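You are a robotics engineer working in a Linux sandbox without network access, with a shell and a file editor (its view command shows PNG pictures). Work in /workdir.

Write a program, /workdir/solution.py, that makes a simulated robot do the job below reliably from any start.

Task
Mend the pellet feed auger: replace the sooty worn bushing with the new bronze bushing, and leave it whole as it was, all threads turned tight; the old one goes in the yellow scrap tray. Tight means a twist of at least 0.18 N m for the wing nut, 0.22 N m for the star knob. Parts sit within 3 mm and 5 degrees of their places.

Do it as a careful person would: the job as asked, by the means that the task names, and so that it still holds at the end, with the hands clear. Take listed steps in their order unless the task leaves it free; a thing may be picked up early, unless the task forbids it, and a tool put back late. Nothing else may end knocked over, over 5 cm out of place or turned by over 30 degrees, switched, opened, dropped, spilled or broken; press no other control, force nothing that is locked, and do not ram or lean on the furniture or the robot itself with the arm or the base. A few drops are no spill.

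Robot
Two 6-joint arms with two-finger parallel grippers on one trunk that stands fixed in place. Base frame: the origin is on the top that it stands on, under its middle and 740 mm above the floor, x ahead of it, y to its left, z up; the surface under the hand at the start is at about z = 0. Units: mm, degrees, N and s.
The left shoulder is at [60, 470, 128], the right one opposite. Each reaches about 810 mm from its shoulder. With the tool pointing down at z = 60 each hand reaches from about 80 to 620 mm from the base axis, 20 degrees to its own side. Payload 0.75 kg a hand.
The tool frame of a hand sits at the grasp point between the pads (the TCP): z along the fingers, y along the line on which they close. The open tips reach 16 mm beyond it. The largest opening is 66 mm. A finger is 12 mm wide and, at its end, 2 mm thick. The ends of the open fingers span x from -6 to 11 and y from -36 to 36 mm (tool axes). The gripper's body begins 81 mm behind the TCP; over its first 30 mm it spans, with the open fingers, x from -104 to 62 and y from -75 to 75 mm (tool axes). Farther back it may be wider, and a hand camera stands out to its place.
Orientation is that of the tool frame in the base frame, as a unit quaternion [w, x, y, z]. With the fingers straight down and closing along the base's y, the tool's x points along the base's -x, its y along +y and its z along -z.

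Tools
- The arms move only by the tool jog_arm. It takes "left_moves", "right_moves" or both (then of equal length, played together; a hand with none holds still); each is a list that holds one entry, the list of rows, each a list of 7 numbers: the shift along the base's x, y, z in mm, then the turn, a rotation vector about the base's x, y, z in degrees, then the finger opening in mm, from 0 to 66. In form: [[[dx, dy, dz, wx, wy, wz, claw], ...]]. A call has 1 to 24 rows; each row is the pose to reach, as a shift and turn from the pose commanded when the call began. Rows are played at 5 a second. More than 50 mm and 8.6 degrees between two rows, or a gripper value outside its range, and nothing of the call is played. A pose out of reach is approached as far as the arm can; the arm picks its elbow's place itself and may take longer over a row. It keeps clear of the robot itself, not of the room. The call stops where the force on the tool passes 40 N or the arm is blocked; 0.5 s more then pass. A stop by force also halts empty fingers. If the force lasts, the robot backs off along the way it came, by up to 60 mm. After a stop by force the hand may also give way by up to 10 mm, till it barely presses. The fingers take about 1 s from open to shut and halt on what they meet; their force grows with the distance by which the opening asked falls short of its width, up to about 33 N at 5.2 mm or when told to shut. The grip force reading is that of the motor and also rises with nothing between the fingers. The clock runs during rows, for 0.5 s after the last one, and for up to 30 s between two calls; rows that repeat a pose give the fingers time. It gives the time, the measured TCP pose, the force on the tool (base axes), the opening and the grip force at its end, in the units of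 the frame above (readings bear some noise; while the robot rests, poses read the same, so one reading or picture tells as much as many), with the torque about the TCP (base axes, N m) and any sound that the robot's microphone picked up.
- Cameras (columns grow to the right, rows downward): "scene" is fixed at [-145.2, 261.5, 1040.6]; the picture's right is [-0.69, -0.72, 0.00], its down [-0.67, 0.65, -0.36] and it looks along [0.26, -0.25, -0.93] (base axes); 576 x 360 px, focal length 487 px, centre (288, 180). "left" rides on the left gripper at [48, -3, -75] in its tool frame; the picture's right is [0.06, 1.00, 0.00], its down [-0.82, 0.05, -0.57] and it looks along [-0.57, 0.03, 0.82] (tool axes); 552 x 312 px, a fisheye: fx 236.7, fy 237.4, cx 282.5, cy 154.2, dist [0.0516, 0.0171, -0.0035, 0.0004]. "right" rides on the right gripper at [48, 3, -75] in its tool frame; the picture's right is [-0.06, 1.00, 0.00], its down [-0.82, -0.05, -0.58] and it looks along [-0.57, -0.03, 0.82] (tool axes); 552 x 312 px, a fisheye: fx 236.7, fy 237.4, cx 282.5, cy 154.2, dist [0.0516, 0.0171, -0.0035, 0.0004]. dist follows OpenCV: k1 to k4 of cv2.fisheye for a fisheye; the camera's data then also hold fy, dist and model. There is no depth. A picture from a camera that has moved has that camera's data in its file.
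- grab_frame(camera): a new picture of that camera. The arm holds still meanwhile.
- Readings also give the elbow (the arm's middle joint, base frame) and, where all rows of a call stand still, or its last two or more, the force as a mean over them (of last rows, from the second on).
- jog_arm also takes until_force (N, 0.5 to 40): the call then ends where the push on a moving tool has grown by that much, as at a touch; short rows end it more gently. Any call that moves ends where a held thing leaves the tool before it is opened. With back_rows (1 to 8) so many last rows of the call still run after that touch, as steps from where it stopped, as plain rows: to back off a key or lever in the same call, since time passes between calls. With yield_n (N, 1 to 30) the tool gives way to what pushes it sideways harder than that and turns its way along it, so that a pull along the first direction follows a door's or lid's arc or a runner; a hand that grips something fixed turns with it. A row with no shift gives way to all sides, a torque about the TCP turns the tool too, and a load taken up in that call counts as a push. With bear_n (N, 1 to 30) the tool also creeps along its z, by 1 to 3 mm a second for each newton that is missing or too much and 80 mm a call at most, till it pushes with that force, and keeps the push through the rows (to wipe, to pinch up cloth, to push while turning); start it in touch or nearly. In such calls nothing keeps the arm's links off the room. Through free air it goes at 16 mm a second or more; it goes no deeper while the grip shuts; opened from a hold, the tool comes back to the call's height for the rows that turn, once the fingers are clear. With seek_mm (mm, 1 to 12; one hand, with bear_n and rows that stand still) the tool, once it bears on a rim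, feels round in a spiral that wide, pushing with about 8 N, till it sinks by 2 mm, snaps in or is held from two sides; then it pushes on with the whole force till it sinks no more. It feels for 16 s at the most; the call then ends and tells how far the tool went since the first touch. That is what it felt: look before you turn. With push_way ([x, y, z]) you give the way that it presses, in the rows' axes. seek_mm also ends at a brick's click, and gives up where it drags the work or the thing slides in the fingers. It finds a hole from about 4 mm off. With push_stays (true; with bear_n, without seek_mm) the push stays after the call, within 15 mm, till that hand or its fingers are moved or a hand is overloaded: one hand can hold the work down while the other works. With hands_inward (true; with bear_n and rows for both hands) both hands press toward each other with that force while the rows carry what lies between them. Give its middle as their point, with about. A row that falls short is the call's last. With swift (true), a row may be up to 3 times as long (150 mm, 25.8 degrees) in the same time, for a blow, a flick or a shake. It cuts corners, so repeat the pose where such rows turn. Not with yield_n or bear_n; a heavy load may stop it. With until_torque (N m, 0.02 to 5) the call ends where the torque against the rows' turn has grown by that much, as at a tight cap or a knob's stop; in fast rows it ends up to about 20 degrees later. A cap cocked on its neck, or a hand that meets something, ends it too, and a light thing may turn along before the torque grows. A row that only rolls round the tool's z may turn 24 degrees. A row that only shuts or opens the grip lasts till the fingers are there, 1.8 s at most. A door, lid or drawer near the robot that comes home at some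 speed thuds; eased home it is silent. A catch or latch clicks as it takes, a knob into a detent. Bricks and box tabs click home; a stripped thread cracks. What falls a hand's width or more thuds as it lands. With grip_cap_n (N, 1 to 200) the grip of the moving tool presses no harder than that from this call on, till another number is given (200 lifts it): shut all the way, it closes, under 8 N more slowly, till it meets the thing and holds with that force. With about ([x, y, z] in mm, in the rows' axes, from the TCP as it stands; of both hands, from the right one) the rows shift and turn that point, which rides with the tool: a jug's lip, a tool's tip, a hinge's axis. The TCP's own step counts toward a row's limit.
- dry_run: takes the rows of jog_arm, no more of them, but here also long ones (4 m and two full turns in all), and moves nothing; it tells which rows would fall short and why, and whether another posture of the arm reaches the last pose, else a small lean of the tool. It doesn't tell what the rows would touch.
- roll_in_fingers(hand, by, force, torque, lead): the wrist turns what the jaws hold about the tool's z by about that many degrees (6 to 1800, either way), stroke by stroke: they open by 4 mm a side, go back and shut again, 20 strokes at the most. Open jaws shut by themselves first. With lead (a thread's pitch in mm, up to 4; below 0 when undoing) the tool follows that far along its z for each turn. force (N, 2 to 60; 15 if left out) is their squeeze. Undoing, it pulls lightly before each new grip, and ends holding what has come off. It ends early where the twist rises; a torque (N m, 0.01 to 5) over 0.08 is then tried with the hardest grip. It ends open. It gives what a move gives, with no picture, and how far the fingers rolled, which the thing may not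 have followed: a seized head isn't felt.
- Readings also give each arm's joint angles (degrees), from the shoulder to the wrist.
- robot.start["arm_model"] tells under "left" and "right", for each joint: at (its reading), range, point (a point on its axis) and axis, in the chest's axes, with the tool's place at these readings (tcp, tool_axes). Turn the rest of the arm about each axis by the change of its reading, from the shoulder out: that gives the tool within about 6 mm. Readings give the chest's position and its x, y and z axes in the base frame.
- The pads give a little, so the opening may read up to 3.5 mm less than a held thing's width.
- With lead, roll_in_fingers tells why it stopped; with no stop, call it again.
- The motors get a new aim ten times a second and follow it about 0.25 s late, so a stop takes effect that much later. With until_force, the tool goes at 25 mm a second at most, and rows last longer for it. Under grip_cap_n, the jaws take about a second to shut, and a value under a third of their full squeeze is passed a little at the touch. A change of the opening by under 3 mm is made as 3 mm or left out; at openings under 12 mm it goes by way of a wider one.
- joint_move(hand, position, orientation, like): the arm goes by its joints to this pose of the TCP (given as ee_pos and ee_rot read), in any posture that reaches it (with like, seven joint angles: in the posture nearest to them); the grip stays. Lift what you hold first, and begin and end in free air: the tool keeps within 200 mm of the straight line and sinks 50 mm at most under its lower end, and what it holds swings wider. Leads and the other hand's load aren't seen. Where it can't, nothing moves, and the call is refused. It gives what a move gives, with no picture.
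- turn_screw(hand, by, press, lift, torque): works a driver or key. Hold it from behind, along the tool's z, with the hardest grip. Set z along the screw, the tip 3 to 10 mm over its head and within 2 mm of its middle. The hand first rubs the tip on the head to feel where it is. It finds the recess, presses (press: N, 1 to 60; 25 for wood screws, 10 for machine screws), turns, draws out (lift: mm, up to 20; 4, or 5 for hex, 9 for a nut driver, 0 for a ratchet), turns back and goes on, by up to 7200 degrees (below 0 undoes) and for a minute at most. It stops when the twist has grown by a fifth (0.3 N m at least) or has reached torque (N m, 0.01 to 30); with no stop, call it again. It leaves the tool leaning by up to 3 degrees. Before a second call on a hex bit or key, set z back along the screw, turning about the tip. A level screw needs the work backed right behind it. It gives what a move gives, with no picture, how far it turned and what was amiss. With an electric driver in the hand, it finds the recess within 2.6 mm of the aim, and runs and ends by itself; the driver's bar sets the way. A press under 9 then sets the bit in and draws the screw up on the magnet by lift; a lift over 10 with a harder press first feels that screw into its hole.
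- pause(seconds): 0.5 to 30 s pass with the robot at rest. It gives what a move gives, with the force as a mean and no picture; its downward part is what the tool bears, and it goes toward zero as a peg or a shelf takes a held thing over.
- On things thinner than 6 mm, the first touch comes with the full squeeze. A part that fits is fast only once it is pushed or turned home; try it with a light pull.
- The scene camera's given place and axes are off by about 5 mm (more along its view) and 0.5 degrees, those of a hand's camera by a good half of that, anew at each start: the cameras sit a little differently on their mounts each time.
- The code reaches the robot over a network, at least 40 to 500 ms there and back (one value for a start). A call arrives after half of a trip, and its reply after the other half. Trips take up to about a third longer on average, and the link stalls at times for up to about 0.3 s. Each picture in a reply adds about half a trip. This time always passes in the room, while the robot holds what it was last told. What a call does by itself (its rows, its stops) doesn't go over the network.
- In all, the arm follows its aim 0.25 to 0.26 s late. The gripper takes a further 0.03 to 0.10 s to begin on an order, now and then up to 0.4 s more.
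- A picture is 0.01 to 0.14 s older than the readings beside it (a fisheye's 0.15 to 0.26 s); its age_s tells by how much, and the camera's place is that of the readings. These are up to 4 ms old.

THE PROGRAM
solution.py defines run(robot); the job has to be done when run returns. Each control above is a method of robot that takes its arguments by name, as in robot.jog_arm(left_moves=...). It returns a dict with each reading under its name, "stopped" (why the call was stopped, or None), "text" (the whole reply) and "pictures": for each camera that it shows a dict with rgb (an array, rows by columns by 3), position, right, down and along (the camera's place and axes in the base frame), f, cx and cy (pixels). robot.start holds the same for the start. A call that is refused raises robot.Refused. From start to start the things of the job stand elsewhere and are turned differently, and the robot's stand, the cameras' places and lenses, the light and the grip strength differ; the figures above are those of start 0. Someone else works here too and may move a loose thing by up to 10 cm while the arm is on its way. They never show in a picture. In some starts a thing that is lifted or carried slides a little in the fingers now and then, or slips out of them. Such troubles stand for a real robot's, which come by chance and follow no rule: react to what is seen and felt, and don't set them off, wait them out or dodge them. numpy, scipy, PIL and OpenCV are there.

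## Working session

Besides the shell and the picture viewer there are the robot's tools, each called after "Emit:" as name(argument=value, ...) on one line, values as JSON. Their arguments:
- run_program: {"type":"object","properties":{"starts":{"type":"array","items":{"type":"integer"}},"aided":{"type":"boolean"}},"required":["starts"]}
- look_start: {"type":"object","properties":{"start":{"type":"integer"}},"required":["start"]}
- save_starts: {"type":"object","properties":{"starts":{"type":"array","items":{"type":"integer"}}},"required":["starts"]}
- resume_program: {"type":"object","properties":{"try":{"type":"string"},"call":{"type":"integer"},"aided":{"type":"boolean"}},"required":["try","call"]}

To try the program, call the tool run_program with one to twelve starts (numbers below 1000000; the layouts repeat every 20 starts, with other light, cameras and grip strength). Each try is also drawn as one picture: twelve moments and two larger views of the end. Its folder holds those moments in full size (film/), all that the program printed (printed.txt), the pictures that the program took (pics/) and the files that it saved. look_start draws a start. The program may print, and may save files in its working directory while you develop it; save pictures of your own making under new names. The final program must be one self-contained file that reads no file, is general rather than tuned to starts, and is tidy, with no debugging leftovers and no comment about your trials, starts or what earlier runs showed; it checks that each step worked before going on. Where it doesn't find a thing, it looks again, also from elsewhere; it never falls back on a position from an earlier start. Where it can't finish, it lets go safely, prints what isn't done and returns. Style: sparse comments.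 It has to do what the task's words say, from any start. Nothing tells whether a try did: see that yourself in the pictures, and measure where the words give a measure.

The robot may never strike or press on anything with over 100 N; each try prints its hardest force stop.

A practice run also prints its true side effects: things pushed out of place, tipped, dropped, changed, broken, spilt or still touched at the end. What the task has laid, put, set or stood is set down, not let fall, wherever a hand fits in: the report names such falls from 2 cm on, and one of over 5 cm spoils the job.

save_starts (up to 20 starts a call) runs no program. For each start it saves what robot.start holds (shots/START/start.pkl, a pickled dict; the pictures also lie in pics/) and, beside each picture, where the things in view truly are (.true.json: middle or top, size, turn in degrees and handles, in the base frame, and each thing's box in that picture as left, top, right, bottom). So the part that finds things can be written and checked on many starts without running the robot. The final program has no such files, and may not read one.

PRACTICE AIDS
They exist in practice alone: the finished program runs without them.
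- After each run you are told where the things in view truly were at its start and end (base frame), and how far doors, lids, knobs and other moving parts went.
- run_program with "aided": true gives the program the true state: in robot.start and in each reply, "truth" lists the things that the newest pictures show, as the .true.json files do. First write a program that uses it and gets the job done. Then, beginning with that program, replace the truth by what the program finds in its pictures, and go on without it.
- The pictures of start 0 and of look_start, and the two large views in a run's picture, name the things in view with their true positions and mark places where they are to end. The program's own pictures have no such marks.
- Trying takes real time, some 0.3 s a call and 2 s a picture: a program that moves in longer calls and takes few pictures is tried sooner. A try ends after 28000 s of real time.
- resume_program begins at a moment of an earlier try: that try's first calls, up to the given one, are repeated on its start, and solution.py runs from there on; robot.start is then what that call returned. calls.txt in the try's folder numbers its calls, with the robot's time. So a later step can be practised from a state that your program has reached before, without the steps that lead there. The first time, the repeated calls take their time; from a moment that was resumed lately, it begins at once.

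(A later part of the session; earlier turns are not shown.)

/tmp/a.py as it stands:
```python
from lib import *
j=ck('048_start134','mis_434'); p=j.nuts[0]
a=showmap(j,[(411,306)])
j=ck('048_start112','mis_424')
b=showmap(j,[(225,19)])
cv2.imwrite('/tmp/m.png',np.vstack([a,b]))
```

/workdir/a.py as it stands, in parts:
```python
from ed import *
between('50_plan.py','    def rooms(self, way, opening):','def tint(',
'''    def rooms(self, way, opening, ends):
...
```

```bash
cd /workdir && sed -i "s/'def tint(',/None,/" a.py && python3 a.py && tail -c 300 src/50_plan.py | cat -A | tail -5 && cat src/60_find.py src/65_bench.py
```

```text
            if legs:$
                return legs$
        return []$
$
$
def tint(view, name):
    """How much each pixel has the colour of that name, from 0 to 1, whatever the light's cast."""
    light = np.log(view.rgb.astype(np.float32) + 12)
    ratios = light[..., :2] - light[..., 1:]
    u, v = np.moveaxis(ratios - np.median(ratios[(view.lab[..., 0] > 45) & ~view.masked], 0), -1, 0)
    strength = {"red": (u - np.maximum(v, 0) - 0.15) / 0.3, "yellow": (v - 1.5 * u - 0.1) / 0.2,
                "bronze": np.minimum(u + v - 0.2, 2 * v - u) / 0.3}[name]
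    return cv2.GaussianBlur(np.clip(strength, 0, 1), (0, 0), 0.8)


def morph(mask, operation, radius):
    disc = cv2.getStructuringElement(cv2.MORPH_ELLIPSE, (2 * radius + 1,) * 2)
    return cv2.morphologyEx(mask.astype(np.uint8), operation, disc) > 0


def regions(mask, least):
    count, labels, stats, _ = cv2.connectedComponentsWithStats(mask.astype(np.uint8), connectivity=4)
    return [labels == i for i in range(1, count) if stats[i, cv2.CC_STAT_AREA] >= least]


def busy(view, limit):
    """Pixels that are on an edge or dark, as no bare table is."""
    lab = cv2.GaussianBlur(view.lab, (0, 0), 0.9)
    slope = np.hypot(*(np.linalg.norm(cv2.Sobel(lab, cv2.CV_32F, i, 1 - i) / 8, axis=2) for i in (0, 1)))
    return (slope > limit) | (lab[..., 0] < 30)


def tabletop(view):
    """Pixels of the wide plain stretches."""
    marks = sum(regions(busy(view, 1.6), 30), view.masked | (np.linalg.norm(view.lab[..., 1:], axis=2) > 30))
    wide = regions(morph(~marks, cv2.MORPH_ERODE, 3 if view.k is None else 9), 2000 if view.k is None else 800)
    return morph(sum(wide, np.zeros_like(marks)), cv2.MORPH_DILATE, 3 if view.k is None else 9)


class Table:
    """A map of the table: where it is bare, and what stands on it besides the job's things."""

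    CELL, LOW, HIGH = 4.0, np.array([-40.0, -600.0]), np.array([640.0, 600.0])
    TALLEST = 270.0

    def __init__(self):
        self.grid = np.stack(np.meshgrid(*(np.arange(a, b, self.CELL) for a, b in zip(self.LOW, self.HIGH)), [0.0], indexing="ij"), -1)[:, :, 0]
        self.bare = self.within = np.zeros(self.grid.shape[:2], bool)
        self.obstacles = self.cells(24) + Z * self.TALLEST

    def index(self, P):
        i = np.clip(np.round((np.asarray(P)[..., :2] - self.LOW) / self.CELL).astype(int), 0, np.subtract(self.bare.shape, 1))
        return i[..., 0], i[..., 1]

    def cells(self, step):
        return self.grid[::int(step / self.CELL), ::int(step / self.CELL)].reshape(-1, 3)

    def heap(self, blocked):
        """Points on the top and sides of what covers these cells: it leans back where it faces the robot, else it is sheer."""
        soft = cv2.GaussianBlur(blocked.astype(np.float32), (0, 0), 6)
        rim, (ahead, aside) = blocked & ~morph(blocked, cv2.MORPH_ERODE, 3), np.gradient(soft)
        foot = blocked & ~morph(blocked, cv2.MORPH_ERODE, 1) & (ahead > 1.2 * np.abs(aside))
        height = np.minimum(15 + 2.7 * self.CELL * cv2.distanceTransform((~foot).astype(np.uint8), cv2.DIST_L2, 5), self.TALLEST)
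        layers = [(blocked, height), *((rim & (height > z), 0 * height + z) for z in np.arange(15, self.TALLEST, 30))]
        return np.vstack([(self.grid + Z * z[..., None])[::3, ::3][where[::3, ::3]] for where, z in layers])

    def assume_full(self, middle):
        """Until the table is charted, takes it for a pit with the work at its bottom."""
        cells = self.cells(16)
        height = 2 * np.linalg.norm(cells - middle, axis=1) - 160
        self.obstacles = (cells + Z * np.minimum(height, self.TALLEST)[:, None])[height > 20]

    def covered(self, points, margin):
        """The cells under these points, with a margin."""
        mask = np.zeros(self.bare.shape, bool)
        mask[self.index(points)] = True
        return morph(morph(mask, cv2.MORPH_CLOSE, 3), cv2.MORPH_DILATE, round(margin / self.CELL))

    def chart(self, views, middle, known):
        """Maps the table from the views; known are points of the things that count apart."""
        distance, none = np.linalg.norm(self.grid - middle, axis=2), np.zeros_like(self.bare)
        plain = (morph(self.top(view, tabletop(view), 0)[0] > 0.5, cv2.MORPH_ERODE, 1) for view in views)
        bare = sum((r for mask in plain for r in regions(mask, 30) if distance[r].min() < 380), none)
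        bare = morph(sum((r for r in regions(morph(bare, cv2.MORPH_OPEN, 2), 2000) if distance[r].min() < 250), none), cv2.MORPH_DILATE, 1)
        rest = ~morph(bare, cv2.MORPH_DILATE, 1) & ~self.covered(np.vstack([known, FIXTURES]), 24)
        blocked = morph(sum(regions(morph(rest, cv2.MORPH_OPEN, 9), 300), none), cv2.MORPH_CLOSE, 20)
        self.bare = morph(bare, cv2.MORPH_DILATE, 1) & ~blocked
        hull = cv2.convexHull(cv2.findNonZero(self.bare.astype(np.uint8)))
        self.within = morph(cv2.fillConvexPoly(none.astype(np.uint8), hull, 1), cv2.MORPH_ERODE, 7)
        self.obstacles = np.vstack([FIXTURES, self.heap(cv2.dilate(blocked.astype(np.uint8), np.ones((1, 7))) > 0)])

    def top(self, view, image, z):
        """The image as it lies on the level z, and where the view shows that level."""
        uv = view.pixels(self.grid + Z * z)
        seen = view.clear(uv)
        return view.sample(uv, image.astype(np.float32)) * seen, seen

    def stamp(self, cue, seen, half, count, yaws=range(0, 180, 6)):
        """The best places, as (score, pose), of a rectangle that holds the cue while its surround does not."""
        def mean(part):
            return np.divide(*(cv2.filter2D(a.astype(np.float32), -1, part / part.sum()) + b for a, b in ((cue, 0), (seen, 0.15))))

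        n = int(norm(half) / self.CELL) + 6
        cells = np.stack(np.mgrid[-n:n + 1, -n:n + 1], -1) * self.CELL
        outs = [(np.abs(cells @ rot(Z * yaw)[:2, :2]) - half).max(-1) for yaw in yaws]
        scores = [mean(out < 0) - 1.5 * mean((out > 5) & (out < 22)) for out in outs]
        best, turn, found = np.max(scores, 0), np.argmax(scores, 0), []
        for _ in range(count):
            i = np.unravel_index(best.argmax(), best.shape)
            found.append((best[i], upright(self.grid[i], yaws[turn[i]])))
            best[np.linalg.norm(self.grid - self.grid[i], axis=2) < max(40, 0.7 * max(half))] = -1
        return [place for place in found if place[0] > 0.12]

    def spot(self, view, colour, z, half, shape):
        """Places of a big coloured thing whose edges the view bears out, as (score, pose), the best first."""
        found = []
        for score, guess in self.stamp(*self.top(view, tint(view, colour), z), half, 3):
            T, share = fit_part(view, shape, guess, np.diag(np.square([8, 8, 3, 0.7, 0.7, 6])), (7, 5, 4, 3, 3, 2, 2, 2), step=4)
            found.append((score * share, upright(T[:3, 3] * (1, 1, 0), yaw_of(T))))
        return sorted(found, key=lambda place: -place[0])

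    def blobs(self, views, points, colour, half):
        """Small things on the table, as (score, pose), apart from the things that the points stand for."""
        relief, cue, weight = np.zeros(self.bare.shape, np.float32), 0, 0
        np.maximum.at(relief, self.index(points), points[:, 2])
        relief = cv2.dilate(cv2.morphologyEx(relief, cv2.MORPH_CLOSE, np.ones((5, 5), np.uint8)), np.ones((3, 3), np.uint8))
        for view in views:
            marks = morph(busy(view, 3.5), cv2.MORPH_CLOSE, 2)
            top, seen = self.top(view, np.maximum(tint(view, colour), 0.4 * marks) if colour else marks, 10)
            eye, seen = view.pose[:3, 3], seen & self.within
            for z in (3, *range(10, int(min(self.TALLEST, eye[2])), 10)):
                seen &= relief[self.index(self.grid + (eye - self.grid) * max(z - 10, 0) / (eye[2] - 10))] < z
            cue, weight = cue + top * seen, weight + seen
        return self.stamp(cue / np.maximum(weight, 1), weight > 0, half, 20, range(0, 180, 6) if half[0] > 2 * half[1] else (0,))

    def bareness(self, p):
        return cv2.blur(self.bare.astype(np.float32), (11, 11))[self.index(p)]

    def room(self, taken):
        """A function that gives how far a place is from all that is not bare table."""
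        used = np.zeros(self.bare.shape, np.uint8)
        used[self.index(taken)] = 1
        free = self.bare & (cv2.morphologyEx(used, cv2.MORPH_CLOSE, np.ones((5, 5), np.uint8)) == 0)
        distance = cv2.distanceTransform(np.pad(free, 1).astype(np.uint8), cv2.DIST_L2, 5)[1:-1, 1:-1] * self.CELL
        return lambda p: distance[self.index(p)]


class Bench:
    """What is known of the things on the table, and the moving about and looking that keeps it true."""

    HOVER = 35.0
    ON_TABLE = 2, 2, 1.5, 0.01, 0.01, 6  # how far a fit may move a loose part

    def __init__(self, robot):
        self.robot, self.cal, self.table = robot, Calibration(), Table()
        self.arms = [Arm(robot, name, self.cal) for name in ("left", "right")]
        shaft = (SHAFT_TOP, 3.0), (SHAFT_THREAD, 2.4)
        self.old = Part("worn bushing", BUSHING, (0, 0, 82), shaft)
        self.new = Part("new bushing", BUSHING, (0, 0, 82), (*shaft, (SHOULDER, 0.5), (94, 0.5)), "bronze", pinned=False)
        self.plate = Part("retainer plate", PLATE, (0, 0, 106), (*shaft, (SHOULDER, 0.8), (STUD_TOP, 0.9), (STUD_THREAD, 1.0)), "red")
        self.nuts = [Part(f"{which} wing nut", NUT, (STUD * i, 0, STUD_THREAD), [(STUD_TOP, 0.7)])
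                     for which, i in (("first", 1), ("second", -1))]
        self.gear = Part("drive gear", GEAR, (0, 0, SHOULDER), [(SHAFT_TOP, 0.9), (SHAFT_THREAD, 0.4)])
        self.knob = Part("star knob", KNOB, (0, 0, SHAFT_THREAD), [(SHAFT_TOP, 0.7)])
        self.parts = [self.old, self.new, self.plate, *self.nuts, self.gear, self.knob]
        self.tray, self.scene_shift = None, np.zeros(3)

    @property
    def arm(self):
        """The arm that works on the auger."""
        return self.arms[0]

    def where(self, part):
        return self.cal.auger() @ part.pose if part.pinned else part.pose

    def holder(self, part):
        return next((arm for arm in self.arms if arm.load is part), None)

    def lying(self, without=None):
        """The parts that are in no hand and whose place is known."""
        return [p for p in self.parts if p is not without and p.pose is not None]

    def things(self, without=None):
        """Points on the auger, the tray and the parts."""
        points = [carry(self.cal.auger(), HOUSING_POINTS), *(carry(self.where(p), p.kind.points) for p in self.lying(without))]
        return np.vstack(points + ([] if self.tray is None else [carry(self.tray, TRAY_POINTS)]))

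    def planner(self, arm, without=None):
        return Planner(arm, np.vstack([self.things(without), self.table.obstacles]))

    def hiders(self, arm, without=None):
        """What may hide edges, as (solids, pose)."""
        solids = [(p.kind.bulk, self.where(p)) for p in self.lying(without)]
        return solids + ([(arm.load.kind.bulk, arm.tool @ arm.grasp)] if arm.load else [])

    def check_load(self, arm):
        if arm.has_lost():
            part, arm.load = arm.load, None
            part.lose(arm.tool @ arm.grasp, slipped=True)
            raise Trouble(f"the {part.name} slipped out of the fingers")

    def go(self, arm, goal, claw=66.0):
        """Takes the hand through free air to a true pose, or to joint angles; a hand that holds something stays shut."""
        claw = None if arm.load else claw
        q = goal if np.ndim(goal) == 1 else arm.reach(goal, spare=0.4)
        for _ in range(0 if q is None else 2):
            if arm.adrift:
                arm.resync()
            for leg in self.planner(arm).route(q, max(arm.opening, claw or 0)):
                reply = arm.travel(leg, claw)
                self.check_load(arm)
                if reply["stopped"]:
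                    break
            if np.abs(arm.q - q).max() < 2.5:
                return
            arm.adrift = True
        arm.shunned.append(goal if q is None else arm.tool_at(q))
        raise Trouble("the arm finds no way to a pose")

    def home(self, arm):
        if np.abs(arm.q - Arm.HOME).max() > 3:
            self.go(arm, Arm.HOME)

    def use(self, arm):
        """Clears the other arm away, and calibrates this one before its first work."""
        self.home(self.arms[arm is self.arm])
        if not arm.calibrated and not self.calibrate(arm):
            raise Trouble(f"the {arm.name} hand cannot make out the auger")

    def glance(self, arm, target, distance, floor, turn=0.0, slant=15.0):
        """Takes the hand, no lower than floor, to where its camera looks down on the target; tells whether it can."""
        hands, costs = [], []
        for lean in (20, 5, 35, -10, -25, -40):
            for aside in (0, 25, -25, 55, -55, 90, -90):
                hand = hand_pose((0, 0, 0), heading(target - arm.shoulder) + arm.side * (turn + aside), lean)
                hand[:3, 3] = target - carry(hand, arm.lens[:3, 3] + rot(-Y * 18) @ Z * distance)
                hands.append(raised(hand, max(0, floor - hand[2, 3])))
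                costs.append(abs(lean - slant) / 25 + abs(aside) / 60)
        found = self.planner(arm).cheapest(np.array(hands), costs, (66.0, 0, False))
        if found:
            self.go(arm, hands[found[0][1]])
        return bool(found)

    def see_auger(self, arm, wide=False):
        view, to_auger = arm.look(), inv(self.cal.auger())
        plated = self.plate.pinned and self.plate.pose[2, 3] < self.plate.seat[2, 3] + 3
        shape = HOUSING + [SEATED_PLATE] * int(plated)
        others = [(solids, to_auger @ T) for solids, T in self.hiders(arm, self.plate if plated else None)]
        if wide and arm.opening > 60:
            arm.fit_fingers(view)
        view.fits = arm.fit_auger(view, shape, others, wide)
        if wide and plated and not view.fits:
            for _, T in self.table.spot(view, *AUGER_MARK)[:1]:
                T = rolled(T, 180 * (T[:3, 0] @ self.cal.auger()[:3, 0] < 0))
                view.fits = arm.fit_auger(view, shape, others, wide, inv(T) @ view.pose)
        return view

    def calibrate(self, arm):
        """Looks at the auger from several sides; tells whether it is there."""
        good = 0
        for n, turn in enumerate((60, 0, -60, 120, 20, -100, 80)):
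            if self.glance(arm, self.cal.auger()[:3, 3] + Z * 100, *((215, 225) if good else (250, 255)), turn):
                good += self.see_auger(arm, wide=True).fits
            if good >= 4 or (n >= 2 and not good):
                break
        arm.calibrated = good >= 2
        return arm.calibrated

    def scene(self):
        for arm in self.arms:
            self.home(arm)
        view = View(self.robot.grab_frame(camera="scene")["pictures"]["scene"])
        view.pose = pose(p=self.scene_shift) @ view.read
        return view

    def overview(self, arm):
        """Pictures of the table from high above."""
        self.home(self.arms[arm is self.arm])
        return [self.see_auger(arm) if arm.calibrated else arm.look()
                for x, y in ((230, -140), (180, 60), (330, 60), (180, 300), (330, 420))
                if self.glance(arm, np.array([x, y * arm.side, 0.0]), 420, 305)]

    def sweeps(self, near, views=None):
        """Ever wider looks for something, each a list of views."""
        if views:
            yield views
        arm = next((arm for arm in self.arms if arm.load), self.arm)
        if near is not None:
            self.use(arm)
            for turn in (0, 80):
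                yield [arm.look()] if self.glance(arm, near * (1, 1, 0), 330, 200, turn) else []
        yield [self.scene(), *self.overview(arm)]
        self.use(self.arms[arm is self.arm])
        yield self.overview(self.arms[arm is self.arm])

    def find_auger(self, views):
        """Tries the likeliest places of the auger until a hand's camera bears one out."""
        found = [(score, T, view) for view in views for score, T in self.table.spot(view, *AUGER_MARK)]
        for _, T, view in sorted(found, key=lambda place: -place[0])[:2]:
            self.cal.suppose(T)
            self.table.assume_full(T[:3, 3])
            self.arms.sort(key=lambda arm: norm(arm.shoulder - T[:3, 3]))
            self.home(self.arms[1])
            if self.calibrate(self.arm):
                self.scene_shift += (self.cal.auger()[:3, 3] - T[:3, 3]) * (view.k is None)
                return True
        self.table = Table()
        return False

    def find_tray(self, views=None):
        for views in self.sweeps(None if views else self.tray[:3, 3], views):
            found = [(score + 0.1 * (view.k is not None), T) for view in views
                     for score, T in self.table.spot(view, *TRAY_MARK) if score > 0.25]
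            if found:
                self.tray = max(found, key=lambda place: place[0])[1]
                return
        raise Trouble("the yellow tray is not to be found")

    def see_tray(self, arm):
        """Corrects the tray's place from just above it, or seeks it if it has gone."""
        view = arm.look()
        T, share = fit_part(view, TRAY, slide_into_place([view], TRAY, self.tray, square(16, 1))[0], np.diag(np.square([6, 6, 2, 0.3, 0.3, 4])),
                            (9, 7, 5, 4, 3, 2, 2), self.hiders(arm), step=3)
        if share < 0.55:
            self.find_tray()
            raise Trouble("the tray is not where it was")
        self.tray = upright(T[:3, 3] * (1, 1, 0), yaw_of(T))

    def survey(self):
        scene = self.scene()
        if not (self.arm.calibrated or self.find_auger([scene]) or any(self.find_auger(self.overview(arm)) for arm in list(self.arms))):
            raise Trouble("the auger is not to be found")
        scene.pose = pose(p=self.scene_shift) @ scene.read
        views = [scene, *self.overview(self.arm)]
        self.find_tray(views)
        self.table.chart(views, self.cal.auger()[:3, 3], self.things())
        self.search(self.new, views)
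        self.table.chart(views, self.cal.auger()[:3, 3], self.things())

    def match(self, view, shape, guesses, spread, camera=None, others=()):
        """Fits the edges from each guess; gives the best pose and its share of edges met."""
        fits = [fit_part(view, shape, guess, np.diag(np.square(spread)), (7, 5, 4, 3, 2, 2), others, camera) for guess in guesses]
        return max(fits, key=lambda fit: fit[1])

    def see_part(self, arm, part, guesses=None):
        """Corrects the part's pose from a close look; tells whether it is there."""
        view, shape = self.see_auger(arm) if part.pinned else arm.look(), part.kind.shape(part.tilt())
        turns = {NUT: range(-75, 91, 15), KNOB: range(-24, 25, 12), GEAR: (-5, 0, 5)}.get(part.kind, (0,))
        guesses = [rolled(T, turn) for T in guesses or [self.where(part)] for turn in (turns if part.tilt() < 30 else (0,))]
        if not part.pinned:
            guesses += [slide_into_place([view], shape, T, square(13, 1))[0] for T in guesses]
        T, share = self.match(view, shape, guesses, [0.7, 0.7, 2, 0.3, 0.3, 6] if part.pinned else self.ON_TABLE,
                              others=[(HOUSING, self.cal.auger()), *self.hiders(arm, part)])
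        if share < 0.55:
            return False
        local = inv(self.cal.auger()) @ T
        part.pose = upright((*part.seat[:2, 3], local[2, 3]), yaw_of(local)) if part.pinned else T
        return True

    def see_load(self, arm, view=None):
        """Finds how the part sits in the fingers, also where it has slid or swung in them."""
        view, part = view or arm.look(), arm.load
        self.check_load(arm)
        shape, spread = part.kind.shape(part.tilt()), [1.5, 0.3, 1.5, 0.7, 0.8, 5 if part.kind is NUT else 2]
        guesses, pads = [rolled(arm.grasp, turn) for turn in ((0, -22, 22) if shape is NUT.edges else (0,))], pose(p=Z * PADS)
        T, share = self.match(view, shape, guesses, spread, arm.mount())
        for tips in ((0,), (-8, 8, -16, 16)):
            if share < 0.7:
                shifted = [pads @ pose(rot(Y * tip), (x, 0, z)) @ inv(pads) @ guess
                           for guess in guesses for x in (-4, 0, 4) for z in (0, 4) for tip in tips]
                T, share = max((T, share + 0.08), self.match(view, shape, shifted, spread, arm.mount()), key=lambda fit: fit[1])
        if share > 0.6:
            arm.grasp = T
        return view

    def blobs(self, part, views, obstacles):
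        """Where, within the hands' working area, the views show something that may be the part; the likeliest first."""
        def likelihood(score, p):
            near = self.cal.auger()[:3, 3] if part.last_seen is None else part.last_seen
            return score * (0.3 + self.table.bareness(p)) / (1 + (norm((p - near)[:2]) / 200) ** 2)

        points, high = np.vstack([self.things(part), obstacles]), part.kind.high
        found = self.table.blobs(views, points, part.colour, high[:2] if part.kind is PLATE else high[[0, 0]])
        found.sort(key=lambda blob: -likelihood(blob[0], blob[1][:3, 3]))
        return [T for _, T in found if 10 < T[0, 3] < 520 and abs(T[1, 3]) < 550 and self.vacant(part)(T[:3, 3])]

    def vacant(self, part, level=0.0):
        """A function that tells whether the other things leave a place on this level to the part."""
        points = np.vstack([self.things(part), FIXTURES])
        tree = KDTree(points[np.abs(points[:, 2] - level - 25) < 20, :2])
        return lambda p: tree.query(p[..., :2])[0] > 6.5

    def likenesses(self, part, views, T, rests, shifts):
        """Poses near T at which the part, lying in one of these ways, meets the most contrast in the views; the best first."""
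        kind, vacant = part.kind, self.vacant(part, T[2, 3])
        shifts, found = shifts[vacant(T[:2, 3] + shifts)], []
        for tilt, spin in rests if len(shifts) else ():
            for yaw in range(0, 360, 15) if tilt % 180 else range(0, kind.period, 5 if kind is GEAR else 15):
                found.append(slide_into_place(views, kind.shape(tilt), rolled(T, yaw) @ kind.laid(tilt, spin), shifts))
        return [guess for guess, _ in sorted(found, key=lambda place: -place[1])]

    def sightings(self, arm, part, view, T):
        """For each tilt at which the part may rest, the pose near T that meets the view best, with its share."""
        found, others = {}, [(HOUSING, self.cal.auger()), *self.hiders(arm, part)]
        for tilt, rests in itertools.groupby(part.kind.rests, key=lambda rest: rest[0]):
            guesses = self.likenesses(part, [view], T, rests, square(39, 1.3))
            if guesses:
                found[tilt] = self.match(view, part.kind.shape(tilt), guesses[:4], self.ON_TABLE, others=others)
        return found

    def inspect(self, part, blob):
        """Looks closely at something on the table, from above and aslant; tells whether both looks show the part."""
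        def look(T, *way):
            if any(self.glance(arm, T[:3, 3] + Z * 10, distance, 80, *way) for distance in (150, 210)):
                return self.sightings(arm, part, arm.look(), T)

        for arm in sorted(self.arms, key=lambda arm: norm(blob[:3, 3] - arm.shoulder) > 560):
            if arm.load or norm(blob[:3, 3] - arm.shoulder) > 760:
                continue
            self.use(arm)
            first, middle = look(blob), part.kind.middle
            if first is None:
                continue
            T, share = max(first.values(), key=lambda fit: fit[1], default=(None, 0))
            second = share > 0.6 and look(upright(middle(T) * (1, 1, 0), yaw_of(T)), 70, -10) or {}
            both = [((first[tilt][1] + share) / 2, T) for tilt, (T, share) in second.items()
                    if tilt in first and norm(middle(T) - middle(first[tilt][0])) < 10]
            share, T = max(both, key=lambda fit: fit[0], default=(0, None))
            part.pose = T if share > 0.66 else None
            return share > 0.66
        return False

    def on_pin(self, part):
        """Looks whether a part that has slipped has come to rest on its pin."""
        seat = self.cal.auger() @ part.seat
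        if not self.glance(self.arm, seat[:3, 3] + Z * 20, 160, SHAFT_TOP + 55, 45):
            return False
        part.pinned, part.pose = True, part.seat
        heights = (part.kind.travel,) if part.kind.pitch else (0, *(gate - seat[2, 3] for gate, _ in part.gates[1:]))
        if not self.see_part(self.arm, part, [raised(seat, height) for height in heights]):
            part.pinned, part.pose = False, None
        elif part.kind.pitch and part.height() > part.kind.travel - 3.5:
            part.put_on(part.kind.travel, yaw_of(part.pose))
        return part.pinned

    def on_auger(self, part):
        """Poses, with their shares, at which a part that has slipped may lie or lean on top of the auger."""
        arm, kind = self.arm, part.kind
        rests = kind.rests + [(tilt, spin) for tilt in (33, 55) for spin in range(0, kind.period, 45)]
        for x in sorted((-50, 0, 50), key=lambda x: abs(x - part.seat[0, 3])):
            tile = self.cal.auger() @ upright((x, 0, STUD_THREAD if self.plate.pinned else 94))
            views = [self.see_auger(arm) for turn in (-50, 30, 110) if self.glance(arm, tile[:3, 3], 170, SHAFT_TOP + 55, turn)]
            others, fits = [(HOUSING, self.cal.auger()), *self.hiders(arm, part)], []
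            for T in self.likenesses(part, views, tile, rests, square(30, 1.5))[:8 * (len(views) > 1)]:
                shape = kind.shape(tilt_of(T))
                for view in views * 2:
                    T, _ = fit_part(view, shape, T, np.diag([1.0] * 3 + [25.0] * 3), (3, 2, 2), others)
                shares = [fit_part(view, shape, T, np.diag([0.1] * 3 + [1.0] * 3), (2, 2), others)[1] for view in views]
                fits.append((T, np.mean(shares)))
            yield max(fits, key=lambda fit: fit[1], default=(None, 0))

    def on_table(self, part, views):
        tried = []
        for views in filter(None, self.sweeps(part.last_seen, views)):
            # Close to an obstacle the part may have been charted as a piece of it.
            for obstacles, count in ((self.table.obstacles, 3), (FIXTURES, 2 * (len(views) > 1))):
                fresh = [T for T in self.blobs(part, views, obstacles) if sum(norm(T[:3, 3] - p) < 25 for p in tried) < 1 + (count > 2)]
                for blob in fresh[:count]:
                    tried.append(blob[:3, 3])
                    if self.inspect(part, blob):
                        return True
        return False

    def search(self, part, views=None):
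        """Finds a part whose place is not known."""
        if part.pose is not None or self.holder(part):
            return
        likeliest = None, 0.33
        if part.aloft:
            self.use(self.arm)
            if self.on_pin(part):
                return
            for fit in self.on_auger(part):
                likeliest = max(likeliest, fit, key=lambda fit: fit[1])
                if likeliest[1] > 0.62:
                    break
        if likeliest[1] > 0.62 or not self.on_table(part, views):
            part.pose = likeliest[0]
        if part.pose is None:
            raise Trouble(f"the {part.name} is not to be found")
```

```bash
cd /workdir && cat src/70_job.py src/80_run.py
```

```text
class Pin:
    """Where a pin may be, beside its supposed place, judged by where a part has passed or caught on it."""

    GRID = np.mgrid[-6:6.1:0.3, -6:6.1:0.3].transpose(1, 2, 0)

    def __init__(self):
        self.chance = (1 + (self.GRID ** 2).sum(2) / 6) ** -2.5

    def note(self, offset, play, passed):
        within = 1 / (1 + (np.linalg.norm(self.GRID - offset, axis=2) / (play + (0.8 if passed else 0.4))) ** 6)
        self.chance *= 0.03 + within if passed else 1 - 0.9 * within

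    def likeliest(self):
        return self.GRID.reshape(-1, 2)[cv2.GaussianBlur(self.chance, (0, 0), 2).argmax()]


class Job(Bench):
    """The steps of the repair. Each goes on from however the things then are, so it can be tried again."""

    TIGHT = 0.55  # read at the wrist, whose own friction is in it

    def steps(self):
        stack = [self.plate, *self.nuts, self.gear, self.knob]
        return [("find the auger, the tray and the new bushing", self.survey, ()),
                *((f"take off the {part.name}", self.take_off, (part,)) for part in stack[::-1]),
                ("put the worn bushing in the tray", self.scrap, ()),
                *((f"fit the {part.name}", self.fit, (part,)) for part in (self.new, *stack)),
                ("clear the hands", self.withdraw, ())]

    def spots(self, part, tilt=0.0, near=None):
        """Free places on the table for the part, tilted so far."""
        room, cells = self.table.room(self.things(part)), self.table.cells(20)
        near = self.cal.auger()[:3, 3] + (30, 190 * self.arm.side, 0) if near is None else near
        half, end = (20, 50) if part.kind is PLATE else (part.kind.high[0], 0)
        tall = self.table.obstacles[self.table.obstacles[:, 2] > 160] * (1, 1, 0)
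        cells = cells[room(cells) > half + 25]
        # Far from tall things and from the arms' feet, a part stays within reach even if it gets shifted.
        costs = [norm(p - near) / 120 + (130 - np.linalg.norm(tall - p, axis=1).min(initial=130)) / 30
                 + max(0, 250 - min(norm((p - arm.shoulder)[:2]) for arm in self.arms)) / 30 for p in cells]
        poses = np.reshape([upright(p, yaw) for p in cells for yaw in range(0, 360, 30)], (-1, 4, 4))
        free = room(carry_all(poses, np.outer((-end, 0, end), X))).min(1) - half
        costs = np.repeat(costs, 12) + np.maximum(0, 50 - free) / 12
        best = [i for i in np.argsort(costs) if free[i] > 25][:2400]
        return Places(costs[best], poses[best] @ part.kind.laid(tilt), self.HOVER)

    def seats(self, part):
        seat, rise = self.cal.auger() @ part.seat, part.top + 12 - part.seat[2, 3]
        turns = np.arange(0, 360, 180 if part.kind is PLATE else 15)
        return Places(3.0 * (part.kind in (GEAR, PLATE)) * (turns > 0), np.array([rolled(seat, turn) for turn in turns]), max(self.HOVER, rise))

    def in_tray(self):
        poses = np.array([upright((x, y, TRAY_FLOOR), yaw) for x in range(-36, 37, 12) for y in range(-20, 21, 10) for yaw in range(0, 360, 15)])
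        return Places(np.linalg.norm(poses[:, :2, 3], axis=1) / 40, self.tray @ poses @ BUSHING.laid(self.old.tilt()), self.HOVER + 10)

    def rise(self, part):
        """How far a part must rise to be clear of its pin or of the things around it."""
        return max(self.HOVER, part.top + 10 - part.pose[2, 3]) if part.pinned else self.HOVER

    def hold(self, arm, part, places):
        return self.planner(arm, part).hold(part.kind, self.where(part), self.rise(part), places)

    def close_on(self, arm, part):
        """Shuts the fingers on the part; tells whether they have it."""
        arm.grip(0)
        return abs(arm.opening - part.kind.grip(part.pose)[1]) < 5

    def take(self, arm, part, places):
        """Grips the part so that it can go to one of the places; gives its pose in the hand."""
        self.use(arm)
        kind = part.kind
        for _ in range(3):
            source, hold, rise = self.where(part), self.hold(arm, part, places), self.rise(part)
            if hold is None:
                raise Trouble(f"no way to grip the {part.name}")
            self.go(arm, raised(source @ hold, rise), kind.grip(source)[2])
            if rise > self.HOVER + 5:
                arm.move(raised(source @ hold, self.HOVER))
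            if not self.see_part(arm, part) and not part.pinned:
                part.lose(source)
                raise Trouble(f"the {part.name} is not where it was")
            moved = gap(self.where(part), source)
            if kind.period == 15 and part.tilt() < 30:
                hold = rolled(np.eye(4), -moved[5]) @ hold
            elif abs(moved[5]) > 12:
                continue
            break
        goal = self.where(part) @ hold
        if norm(moved[:2]) > 2.5:
            arm.move(raised(goal, self.HOVER - 8))
        arm.approach(goal)
        if not self.close_on(arm, part):
            if not part.pinned:
                part.lose(source)
            raise Trouble(f"the fingers missed the {part.name}")
        grasp = inv(arm.tool) @ self.where(part)
        grasp[1, 3] = -grasp[1, 2] * kind.grip(part.pose)[0]
        return grasp

    def pick(self, arm, part, places):
        self.lift(arm, part, self.take(arm, part, places))

    def lift(self, arm, part, grasp):
        rise = self.rise(part)
        arm.take_up(part, grasp)
        arm.move(raised(arm.tool, rise), 8)
        self.check_load(arm)
        self.see_load(arm)

    def hover(self, arm, places):
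        """Takes the held part to just above the best of the places, which it gives."""
        place = self.planner(arm).place_for_load(places)
        if place is None:
            raise Trouble(f"no place for the {arm.load.name}")
        self.go(arm, raised(place @ inv(arm.grasp), places.rise))
        return place

    def set_down(self, arm, places):
        part, place = arm.load, self.hover(arm, places)
        self.see_load(arm)
        goal = place @ inv(arm.grasp)
        arm.move(raised(goal, 7), 8)
        for depth in (2, 4.5, 7, 9.5):
            self.check_load(arm)
            if arm.adrift:
                break
            arm.move(raised(goal, -depth), 3)
            if arm.tool[2, 3] - goal[2, 3] + depth > 1.5:
                break
        self.check_load(arm)
        off = gap(arm.tool @ arm.grasp, place)
        if off[2] > 8:
            self.table.bare &= np.linalg.norm(self.table.grid - place[:3, 3], axis=2) > 40
            raise Trouble(f"something is in the way of the {part.name}")
        arm.load, part.pose = None, nudge(place, off * (1, 1, 0, 0, 0, 1))
        self.let_go(arm)
        if not self.see_part(arm, part):
            part.lose(place)
            raise Trouble(f"the {part.name} does not stand where it was put")

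    def let_go(self, arm):
        arm.release()
        arm.move(raised(arm.tool, self.HOVER), 10)

    def relay(self, part, places, arms):
        """An arm and spots to which it can take the part as it lies, so that one of the arms gets it to the places."""
        spots = self.spots(part, part.tilt(), np.array([230.0, 0, 0]))
        middles = carry_all(spots.poses, [Z * part.kind.grip(part.pose)[0]])[:, 0]
        for second in arms:
            planner, untried, good = self.planner(second, part), np.ones(len(middles), bool), []
            while untried.any() and len(good) < 24:
                distance = np.linalg.norm(middles - middles[untried.argmax()], axis=1)
                untried &= distance > 45
                here = np.flatnonzero(distance < 1)
                if part.kind.period == 15 and part.tilt() % 179 < 1:
                    good += list(here) * (planner.hold(part.kind, spots.poses[here[0]], spots.rise, places) is not None)
                else:
                    good += [i for i in here if planner.hold(part.kind, spots.poses[i], spots.rise, places) is not None]
            good = Places(spots.costs[good], spots.poses[good], spots.rise)
            for first in self.arms:
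                if self.hold(first, part, good) is not None:
                    return first, good
        return None, None

    def rough_way(self, part):
        """An arm, an opening and two poses of its hand: one that gets at the part as it lies, one that sets it on a free spot."""
        ground = upright((*part.kind.middle(part.pose)[:2], max(part.kind.floor(part.pose), 0)), yaw_of(part.pose))
        spots, holds = self.spots(part, 0, np.array([230.0, 0, 0])), list(part.kind.rough_holds(part.pose))
        offsets = (self.table.obstacles - ground[:3, 3]) * (1, 1, 0)
        away = np.exp(-np.linalg.norm(offsets, axis=1) / 40) @ offsets
        # The charted obstacles are drawn too large, so a part at their foot may have some of that margin.
        for margin, arm in itertools.product((0, 15, 30, 45, 60), self.arms):
            planner = Planner(arm, np.vstack([self.things(part), FIXTURES, self.table.obstacles + margin * away / norm(away)]))
            options = [(cost, opening, hands[i]) for opening, hands, costs in holds
                       for cost, i in planner.cheapest(hands, costs, (opening, self.HOVER, False), most=len(hands))]
            for _, opening, hand in sorted(options, key=lambda option: option[0]):
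                ends = spots.poses @ inv(ground) @ hand
                for _, k in planner.cheapest(ends, spots.costs, (opening, self.HOVER, False)):
                    return arm, opening, hand, ends[k]
        part.lose(part.pose)
        raise Trouble(f"no hand can get at the {part.name}")

    def rescue(self, part):
        """Takes a part that allows no proper hold where it lies to a free spot, with any grip at all."""
        source, (arm, opening, hand, end) = part.pose, self.rough_way(part)
        if not arm.calibrated:
            self.use(arm)
            return part.lose(source)
        self.use(arm)
        self.go(arm, raised(hand, self.HOVER), opening)
        part.lose(source)
        arm.approach(hand)
        arm.grip(0)
        part.pose = source
        arm.take_up(part, inv(hand) @ source)
        arm.move(raised(arm.tool, self.HOVER), 8)
        self.check_load(arm)
        self.go(arm, raised(end, self.HOVER))
        arm.move(end, 5)
        arm.load = None
        part.lose(end)
        self.let_go(arm)

    def locate(self, part):
        """Finds the part; one that has fallen on top of the auger is brought down to the table."""
        for _ in range(3):
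            self.search(part)
            if part.pose is None or part.pinned or part.kind.floor(part.pose) < 40:
                return
            if part.tilt() < 8 and self.hold(self.arm, part, self.spots(part)) is not None:
                self.pick(self.arm, part, self.spots(part))
                self.put_aside(self.arm)
            else:
                self.rescue(part)
        raise Trouble(f"the {part.name} stays on the auger")

    def fetch(self, part, wanted, arms):
        """Gets the part into one of these arms' hands so that it can go to one of the places wanted(); rights it on the way."""
        self.locate(part)
        if part.pinned and part.kind.pitch:
            self.unscrew(self.arm, part)
        if self.holder(part):
            self.put_aside(self.holder(part))
        for _ in range(8):
            self.locate(part)
            places = wanted()
            goals, hands = places, arms
            if part.tilt() > tilt_of(places.poses[0]) + 30:
                goals, hands = self.spots(part, 90 * (part.tilt() > 150), part.pose[:3, 3]), self.arms
            arm = next((arm for arm in hands if self.hold(arm, part, goals) is not None), None)
            if arm is None:
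                arm, goals = self.relay(part, goals, hands)
            if arm is None and part.pinned:
                raise Trouble(f"no way to grip the {part.name}")
            if arm is None:
                self.rescue(part)
                continue
            self.pick(arm, part, goals)
            if goals is places:
                return arm
            self.set_down(arm, goals)
        raise Trouble(f"the {part.name} cannot be set upright")

    def put_aside(self, arm):
        """Sets the held part down, upright if the hand can."""
        part = arm.load
        near = None if arm is self.arm else arm.tool[:3, 3] * (1, 1, 0)
        for tilt in (0, part.tilt(), 90):
            spots = self.spots(part, tilt, near)
            if self.planner(arm).place_for_load(spots) is not None:
                break
        self.set_down(arm, spots)

    def on_thread(self, part, hold):
        """The pose, before any roll, of a hand that has this hold on a nut or knob."""
        return raised(self.cal.auger() @ part.seat @ hold, part.height())

    def seize(self, arm, part, places, first):
        """Grips a nut or knob on its pin, rolled as near to first as its shape allows; gives the hold and that roll."""
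        self.use(arm)
        kind, opening, height, way = part.kind, part.kind.grip(part.pose)[2], part.height(), np.sign(90 - first)
        hold = self.planner(arm, part).hold(kind, self.cal.auger() @ part.seat, self.HOVER, places, strokes=True)
        if hold is None:
            raise Trouble(f"no way to turn the {part.name}")

        def roll():
            return first + way * (way * (yaw_of(hold) - yaw_of(part.pose) - first) % kind.period)

        self.go(arm, raised(rolled(self.on_thread(part, hold), roll()), self.HOVER), opening)
        if not self.see_part(arm, part) and not self.see_part(arm, part):
            part.lose(self.where(part))
            raise Trouble(f"the {part.name} is not to be seen")
        part.put_on(part.height() if part.height() > height + 2.5 else height, yaw_of(part.pose))
        goal = raised(rolled(self.on_thread(part, hold), roll()), lean_of(hold) / 10 * abs(np.sin(np.radians(roll()))))
        self.go(arm, raised(goal, self.HOVER - 5), opening)
        arm.approach(goal)
        if not self.close_on(arm, part):
            raise Trouble(f"the fingers missed the {part.name}")
        return hold, roll()

    def regrip(self, arm, part, hold, start, stop):
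        """Opens, rolls from start to stop above the part, and shuts again."""
        end, n = self.on_thread(part, hold), max(1, int(np.ceil(abs(stop - start) / 23)))
        over = [raised(rolled(end, start + (stop - start) * t), hop(lean_of(end), t)) for t in np.arange(n + 1) / n]
        goal = rolled(end, stop)
        arm.follow([arm.tool, arm.tool, *over, raised(goal, 8), goal], [arm.claw] + [STROKE_OPEN] * (n + 4), learn=0.4)
        arm.arrive(goal, 1.5, 1.2)
        if not self.close_on(arm, part):
            raise Trouble(f"the fingers lost the {part.name}")

    def stroke(self, arm, end, start, stop, rise, step, aside=np.eye(4), **options):
        """Rolls the shut hand, which is aside of the pose end, from start to stop while it rises; gives how far it got."""
        n, before = max(1, int(np.ceil(abs(stop - start) / step))), arm.q[5]
        goals = [raised(rolled(end, start + (stop - start) * t), rise * t) @ aside for t in np.arange(1, n + 1) / n]
        stopped = arm.follow(goals, eager=0, **options)["stopped"]
        rolled_by = abs(arm.q[5] - before)
        if not stopped and rolled_by < abs(stop - start) - 45:
            arm.shunned.append(raised(end, self.HOVER))
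            raise Trouble("the wrist cannot turn there")
        return rolled_by, stopped

    def comes_off(self, arm):
        """Pulls lightly at the gripped part."""
        before = arm.tool
        for pull in (5, 8):
            arm.move(raised(before, pull), 3)
            if arm.tool[2, 3] - before[2, 3] > pull / 2 + 1:
                return True
            if arm.tool[2, 3] - before[2, 3] < 1.2:
                break
        arm.move(before, 4, eager=0)
        return False

    def unscrew(self, arm, part):
        """Undoes a nut or knob and lifts it off."""
        kind, part.threaded = part.kind, False
        last_turn = kind.travel - 0.8 * kind.pitch
        if part.height() > last_turn:
            grasp = self.take(arm, part, self.spots(part))
            if self.comes_off(arm):
                return self.lift(arm, part, grasp)
            part.put_on(last_turn, yaw_of(part.pose))
            self.let_go(arm)
        hold, start = self.seize(arm, part, self.spots(part), 183)
        for _ in range(24):
            gain = min(kind.pitch * start / 360, kind.travel - part.height())
            _, stopped = self.stroke(arm, self.on_thread(part, hold), start, 0, gain, 20)
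            part.put_on(part.height() + gain, yaw_of(hold))
            if part.height() > last_turn and self.comes_off(arm):
                return self.lift(arm, part, rolled(inv(hold), yaw_of(hold)))
            if stopped:
                raise Trouble(f"the {part.name} does not turn")
            start = 180
            self.regrip(arm, part, hold, 0, start)
        raise Trouble(f"the {part.name} does not come off")

    def insert(self, arm, part):
        """Lowers the held part onto its pin, trying again nearby where it catches; gives the hand's pose there."""
        kind = part.kind
        seat = self.planner(arm).place_for_load(self.seats(part))
        if seat is None:
            raise Trouble(f"no way to bring the {part.name} to its seat")
        yaw, bottom = yaw_of(inv(self.cal.auger()) @ seat), part.seat[2, 3] + kind.travel

        def hand(z, offset=(0, 0), twist=0.0):
            return self.cal.auger() @ upright((*(part.seat[:2, 3] + offset), z), yaw + twist) @ inv(arm.grasp)

        def foot():
            self.check_load(arm)
            return (inv(self.cal.auger()) @ arm.tool @ arm.grasp)[:3, 3] - (*part.seat[:2, 3], 0)

        def caught(gate):
            return foot()[2] > gate - 2.8

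        def stir(gate, twist):
            middle = foot()[:2]
            for lap in np.arange(36, 1081, 36).reshape(3, -1):
                if caught(gate):
                    arm.follow([hand(gate - 5, middle + rot(Z * a)[:2, 0] * (0.6 + a / 360), twist) for a in lap])

        def has_slid():
            before = arm.grasp
            self.see_load(arm)
            return norm(gap(arm.grasp, before)[:3]) > 1.2

        self.go(arm, hand(part.top + 12))
        self.see_load(arm, self.see_auger(arm))
        if arm.reach(hand(bottom), spare=0.7) is None:
            raise Trouble(f"the {part.name} is askew in the fingers")
        pin, twist, drift = Pin(), 0.0, np.zeros(2)
        for gate, play in part.gates:
            for n in range(12):
                offset = pin.likeliest()
                if n and kind is PLATE and gate <= STUD_TOP:
                    twist = (0, 1.2, -1.2, 0, 2.4, -2.4)[n % 6]
                if n or gate == part.top or play < 1:
                    arm.move(hand(gate + 4, offset, twist), 5)
                    arm.settle(hand(gate + 4, offset, twist), 0.5, 2.0, tries=1 + (gate == part.top))
                    self.check_load(arm)
                arm.move(hand(gate - 5.5, offset - drift, twist), 2.5)
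                if caught(gate) and gate < part.top:
                    stir(gate, twist)
                    pin = Pin() if has_slid() else pin
                elif caught(gate):
                    drift = np.clip(drift + 0.7 * (foot()[:2] - offset), -2.5, 2.5)
                pin.note(foot()[:2], play, not caught(gate))
                if not caught(gate):
                    break
                arm.move(raised(arm.tool, 5), 5)
                pin = Pin() if n % 2 and has_slid() else pin
            else:
                raise Trouble(f"the {part.name} does not go on")
        offset = pin.likeliest()
        arm.move(hand(bottom - 3.5, offset, twist), 3)
        if foot()[2] > bottom + 3 and not (has_slid() and foot()[2] < bottom + 3):
            raise Trouble(f"the {part.name} does not go down")
        arm.load = None
        part.put_on(kind.travel, yaw)
        return hand(bottom, offset, twist)

    def screw_on(self, arm, part, hold, start, aside=np.eye(4)):
        """Turns a nut or knob until it is tight; the hand has it at the roll start, aside of the hold."""
        kind, roll = part.kind, start
        # The pads of a leaning hand rub up and down on the part, most at the ends of a stroke.
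        rub = np.sin(np.radians(lean_of(hold))) * kind.width / 35

        def tight():
            return arm.twist >= self.TIGHT + rub * abs(np.cos(np.radians(roll)))

        for _ in range(20):
            end = raised(self.on_thread(part, hold), -0.5)
            turned, stopped = self.stroke(arm, raised(end, 0 if part.threaded else -3), start, 180, -kind.pitch / 2,
                                          8 if part.height() < 1.2 * kind.pitch else 20, aside, until_torque=0.15 + rub)
            roll = start + turned
            if not part.threaded and norm(gap(arm.tool, rolled(end, roll) @ aside)[:2]) > 3 + kind.pinch / 5:
                self.stroke(arm, end, roll, 0, 0, 20, aside)
                arm.take_up(part, arm.grasp)
                raise Trouble(f"the {part.name} is cocked on its thread")
            for _ in range(40 if stopped else 0):
                if roll > 176 or tight():
                    break
                before = arm.q[5]
                arm.send([np.r_[0, 0, 0, arm.tool[:3, 2] * 6]])
                roll += abs(arm.q[5] - before)
            part.put_on(part.height() - kind.pitch * (roll - start) / 360, yaw_of(hold) - roll)
            part.threaded = part.height() < kind.travel - 1.4 * kind.pitch
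            if tight():
                break
            self.regrip(arm, part, hold, roll, 0)
            start, aside = 0, np.eye(4)
        if not tight() or part.height() > 1.5 * kind.pitch:
            part.threaded = False
            part.put_on(part.height() if tight() else kind.travel, yaw_of(part.pose))
            raise Trouble(f"the {part.name} does not run down its thread")

    def take_off(self, part):
        self.locate(part)
        if part.pinned and part.kind.pitch:
            self.unscrew(self.arm, part)
        elif part.pinned:
            self.pick(self.arm, part, self.spots(part))
        if self.holder(part):
            self.put_aside(self.holder(part))

    def scrap(self):
        self.search(self.old)
        if self.old.pose is None or (np.abs(inv(self.tray) @ self.where(self.old))[:3, 3] > (60, 45, 35)).any():
            arm = self.holder(self.old)
            if arm is None or self.planner(arm).place_for_load(self.in_tray()) is None:
                arm = self.fetch(self.old, self.in_tray, self.arms)
            self.hover(arm, self.in_tray())
            self.see_tray(arm)
            self.set_down(arm, self.in_tray())

    def fit(self, part):
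        arm, kind = self.arm, part.kind
        if part.threaded:
            self.screw_on(arm, part, *self.seize(arm, part, self.seats(part), -3))
        else:
            top = self.insert(self.fetch(part, lambda: self.seats(part), [arm]), part)
            if kind.pitch:
                aside = pose(p=Z * PADS - carry(arm.grasp, Z * (kind.pinch + lean_of(top) / 15)))
                self.screw_on(arm, part, inv(self.on_thread(part, np.eye(4))) @ top @ inv(aside), 0, aside)
        self.let_go(arm)
        if not kind.pitch and self.see_part(arm, part) and part.height() > 3:
            raise Trouble(f"the {part.name} stands above its seat")
        self.back_off()

    def back_off(self):
        """Lets go of what is fast, and takes each hand straight up out of the work."""
        for arm in self.arms:
            if not arm.load and arm.claw < 1:
                arm.release()
            planner = self.planner(arm)
            for _ in range(6):
                up = arm.reach(raised(arm.tool, 20), spare=0.4)
                if up is None or planner.room_at(arm.q, arm.opening) > 10:
                    break
                arm.move(raised(arm.tool, 20), 10)
                self.check_load(arm)

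    def withdraw(self):
        for arm in self.arms:
            if arm.load:
                self.put_aside(arm)
            self.home(arm)

    def attempt(self, step, arguments=(), tries=8):
        """Runs a step, and again after each mishap; gives the last mishap if it never gets through."""
        trouble = None
        for arm in self.arms:
            arm.shunned = []
        for _ in range(tries):
            try:
                if trouble:
                    self.back_off()
                step(*arguments)
                return None
            except (Trouble, self.robot.Refused) as mishap:
                trouble = mishap
                print(f"Mishap: {mishap}.")
        return trouble


def run(robot):
    job = Job(robot)
    steps = job.steps()
    for i, (_, step, arguments) in enumerate(steps):
        trouble = job.attempt(step, arguments)
        if trouble:
            job.attempt(job.back_off, tries=2)
            job.attempt(job.withdraw, tries=3)
            print(f"Giving up, as {trouble}. Not done:", "; ".join(what for what, _, _ in steps[i:]) + ".")
            return
    print("The auger is mended and the worn bushing is in the tray.")
```

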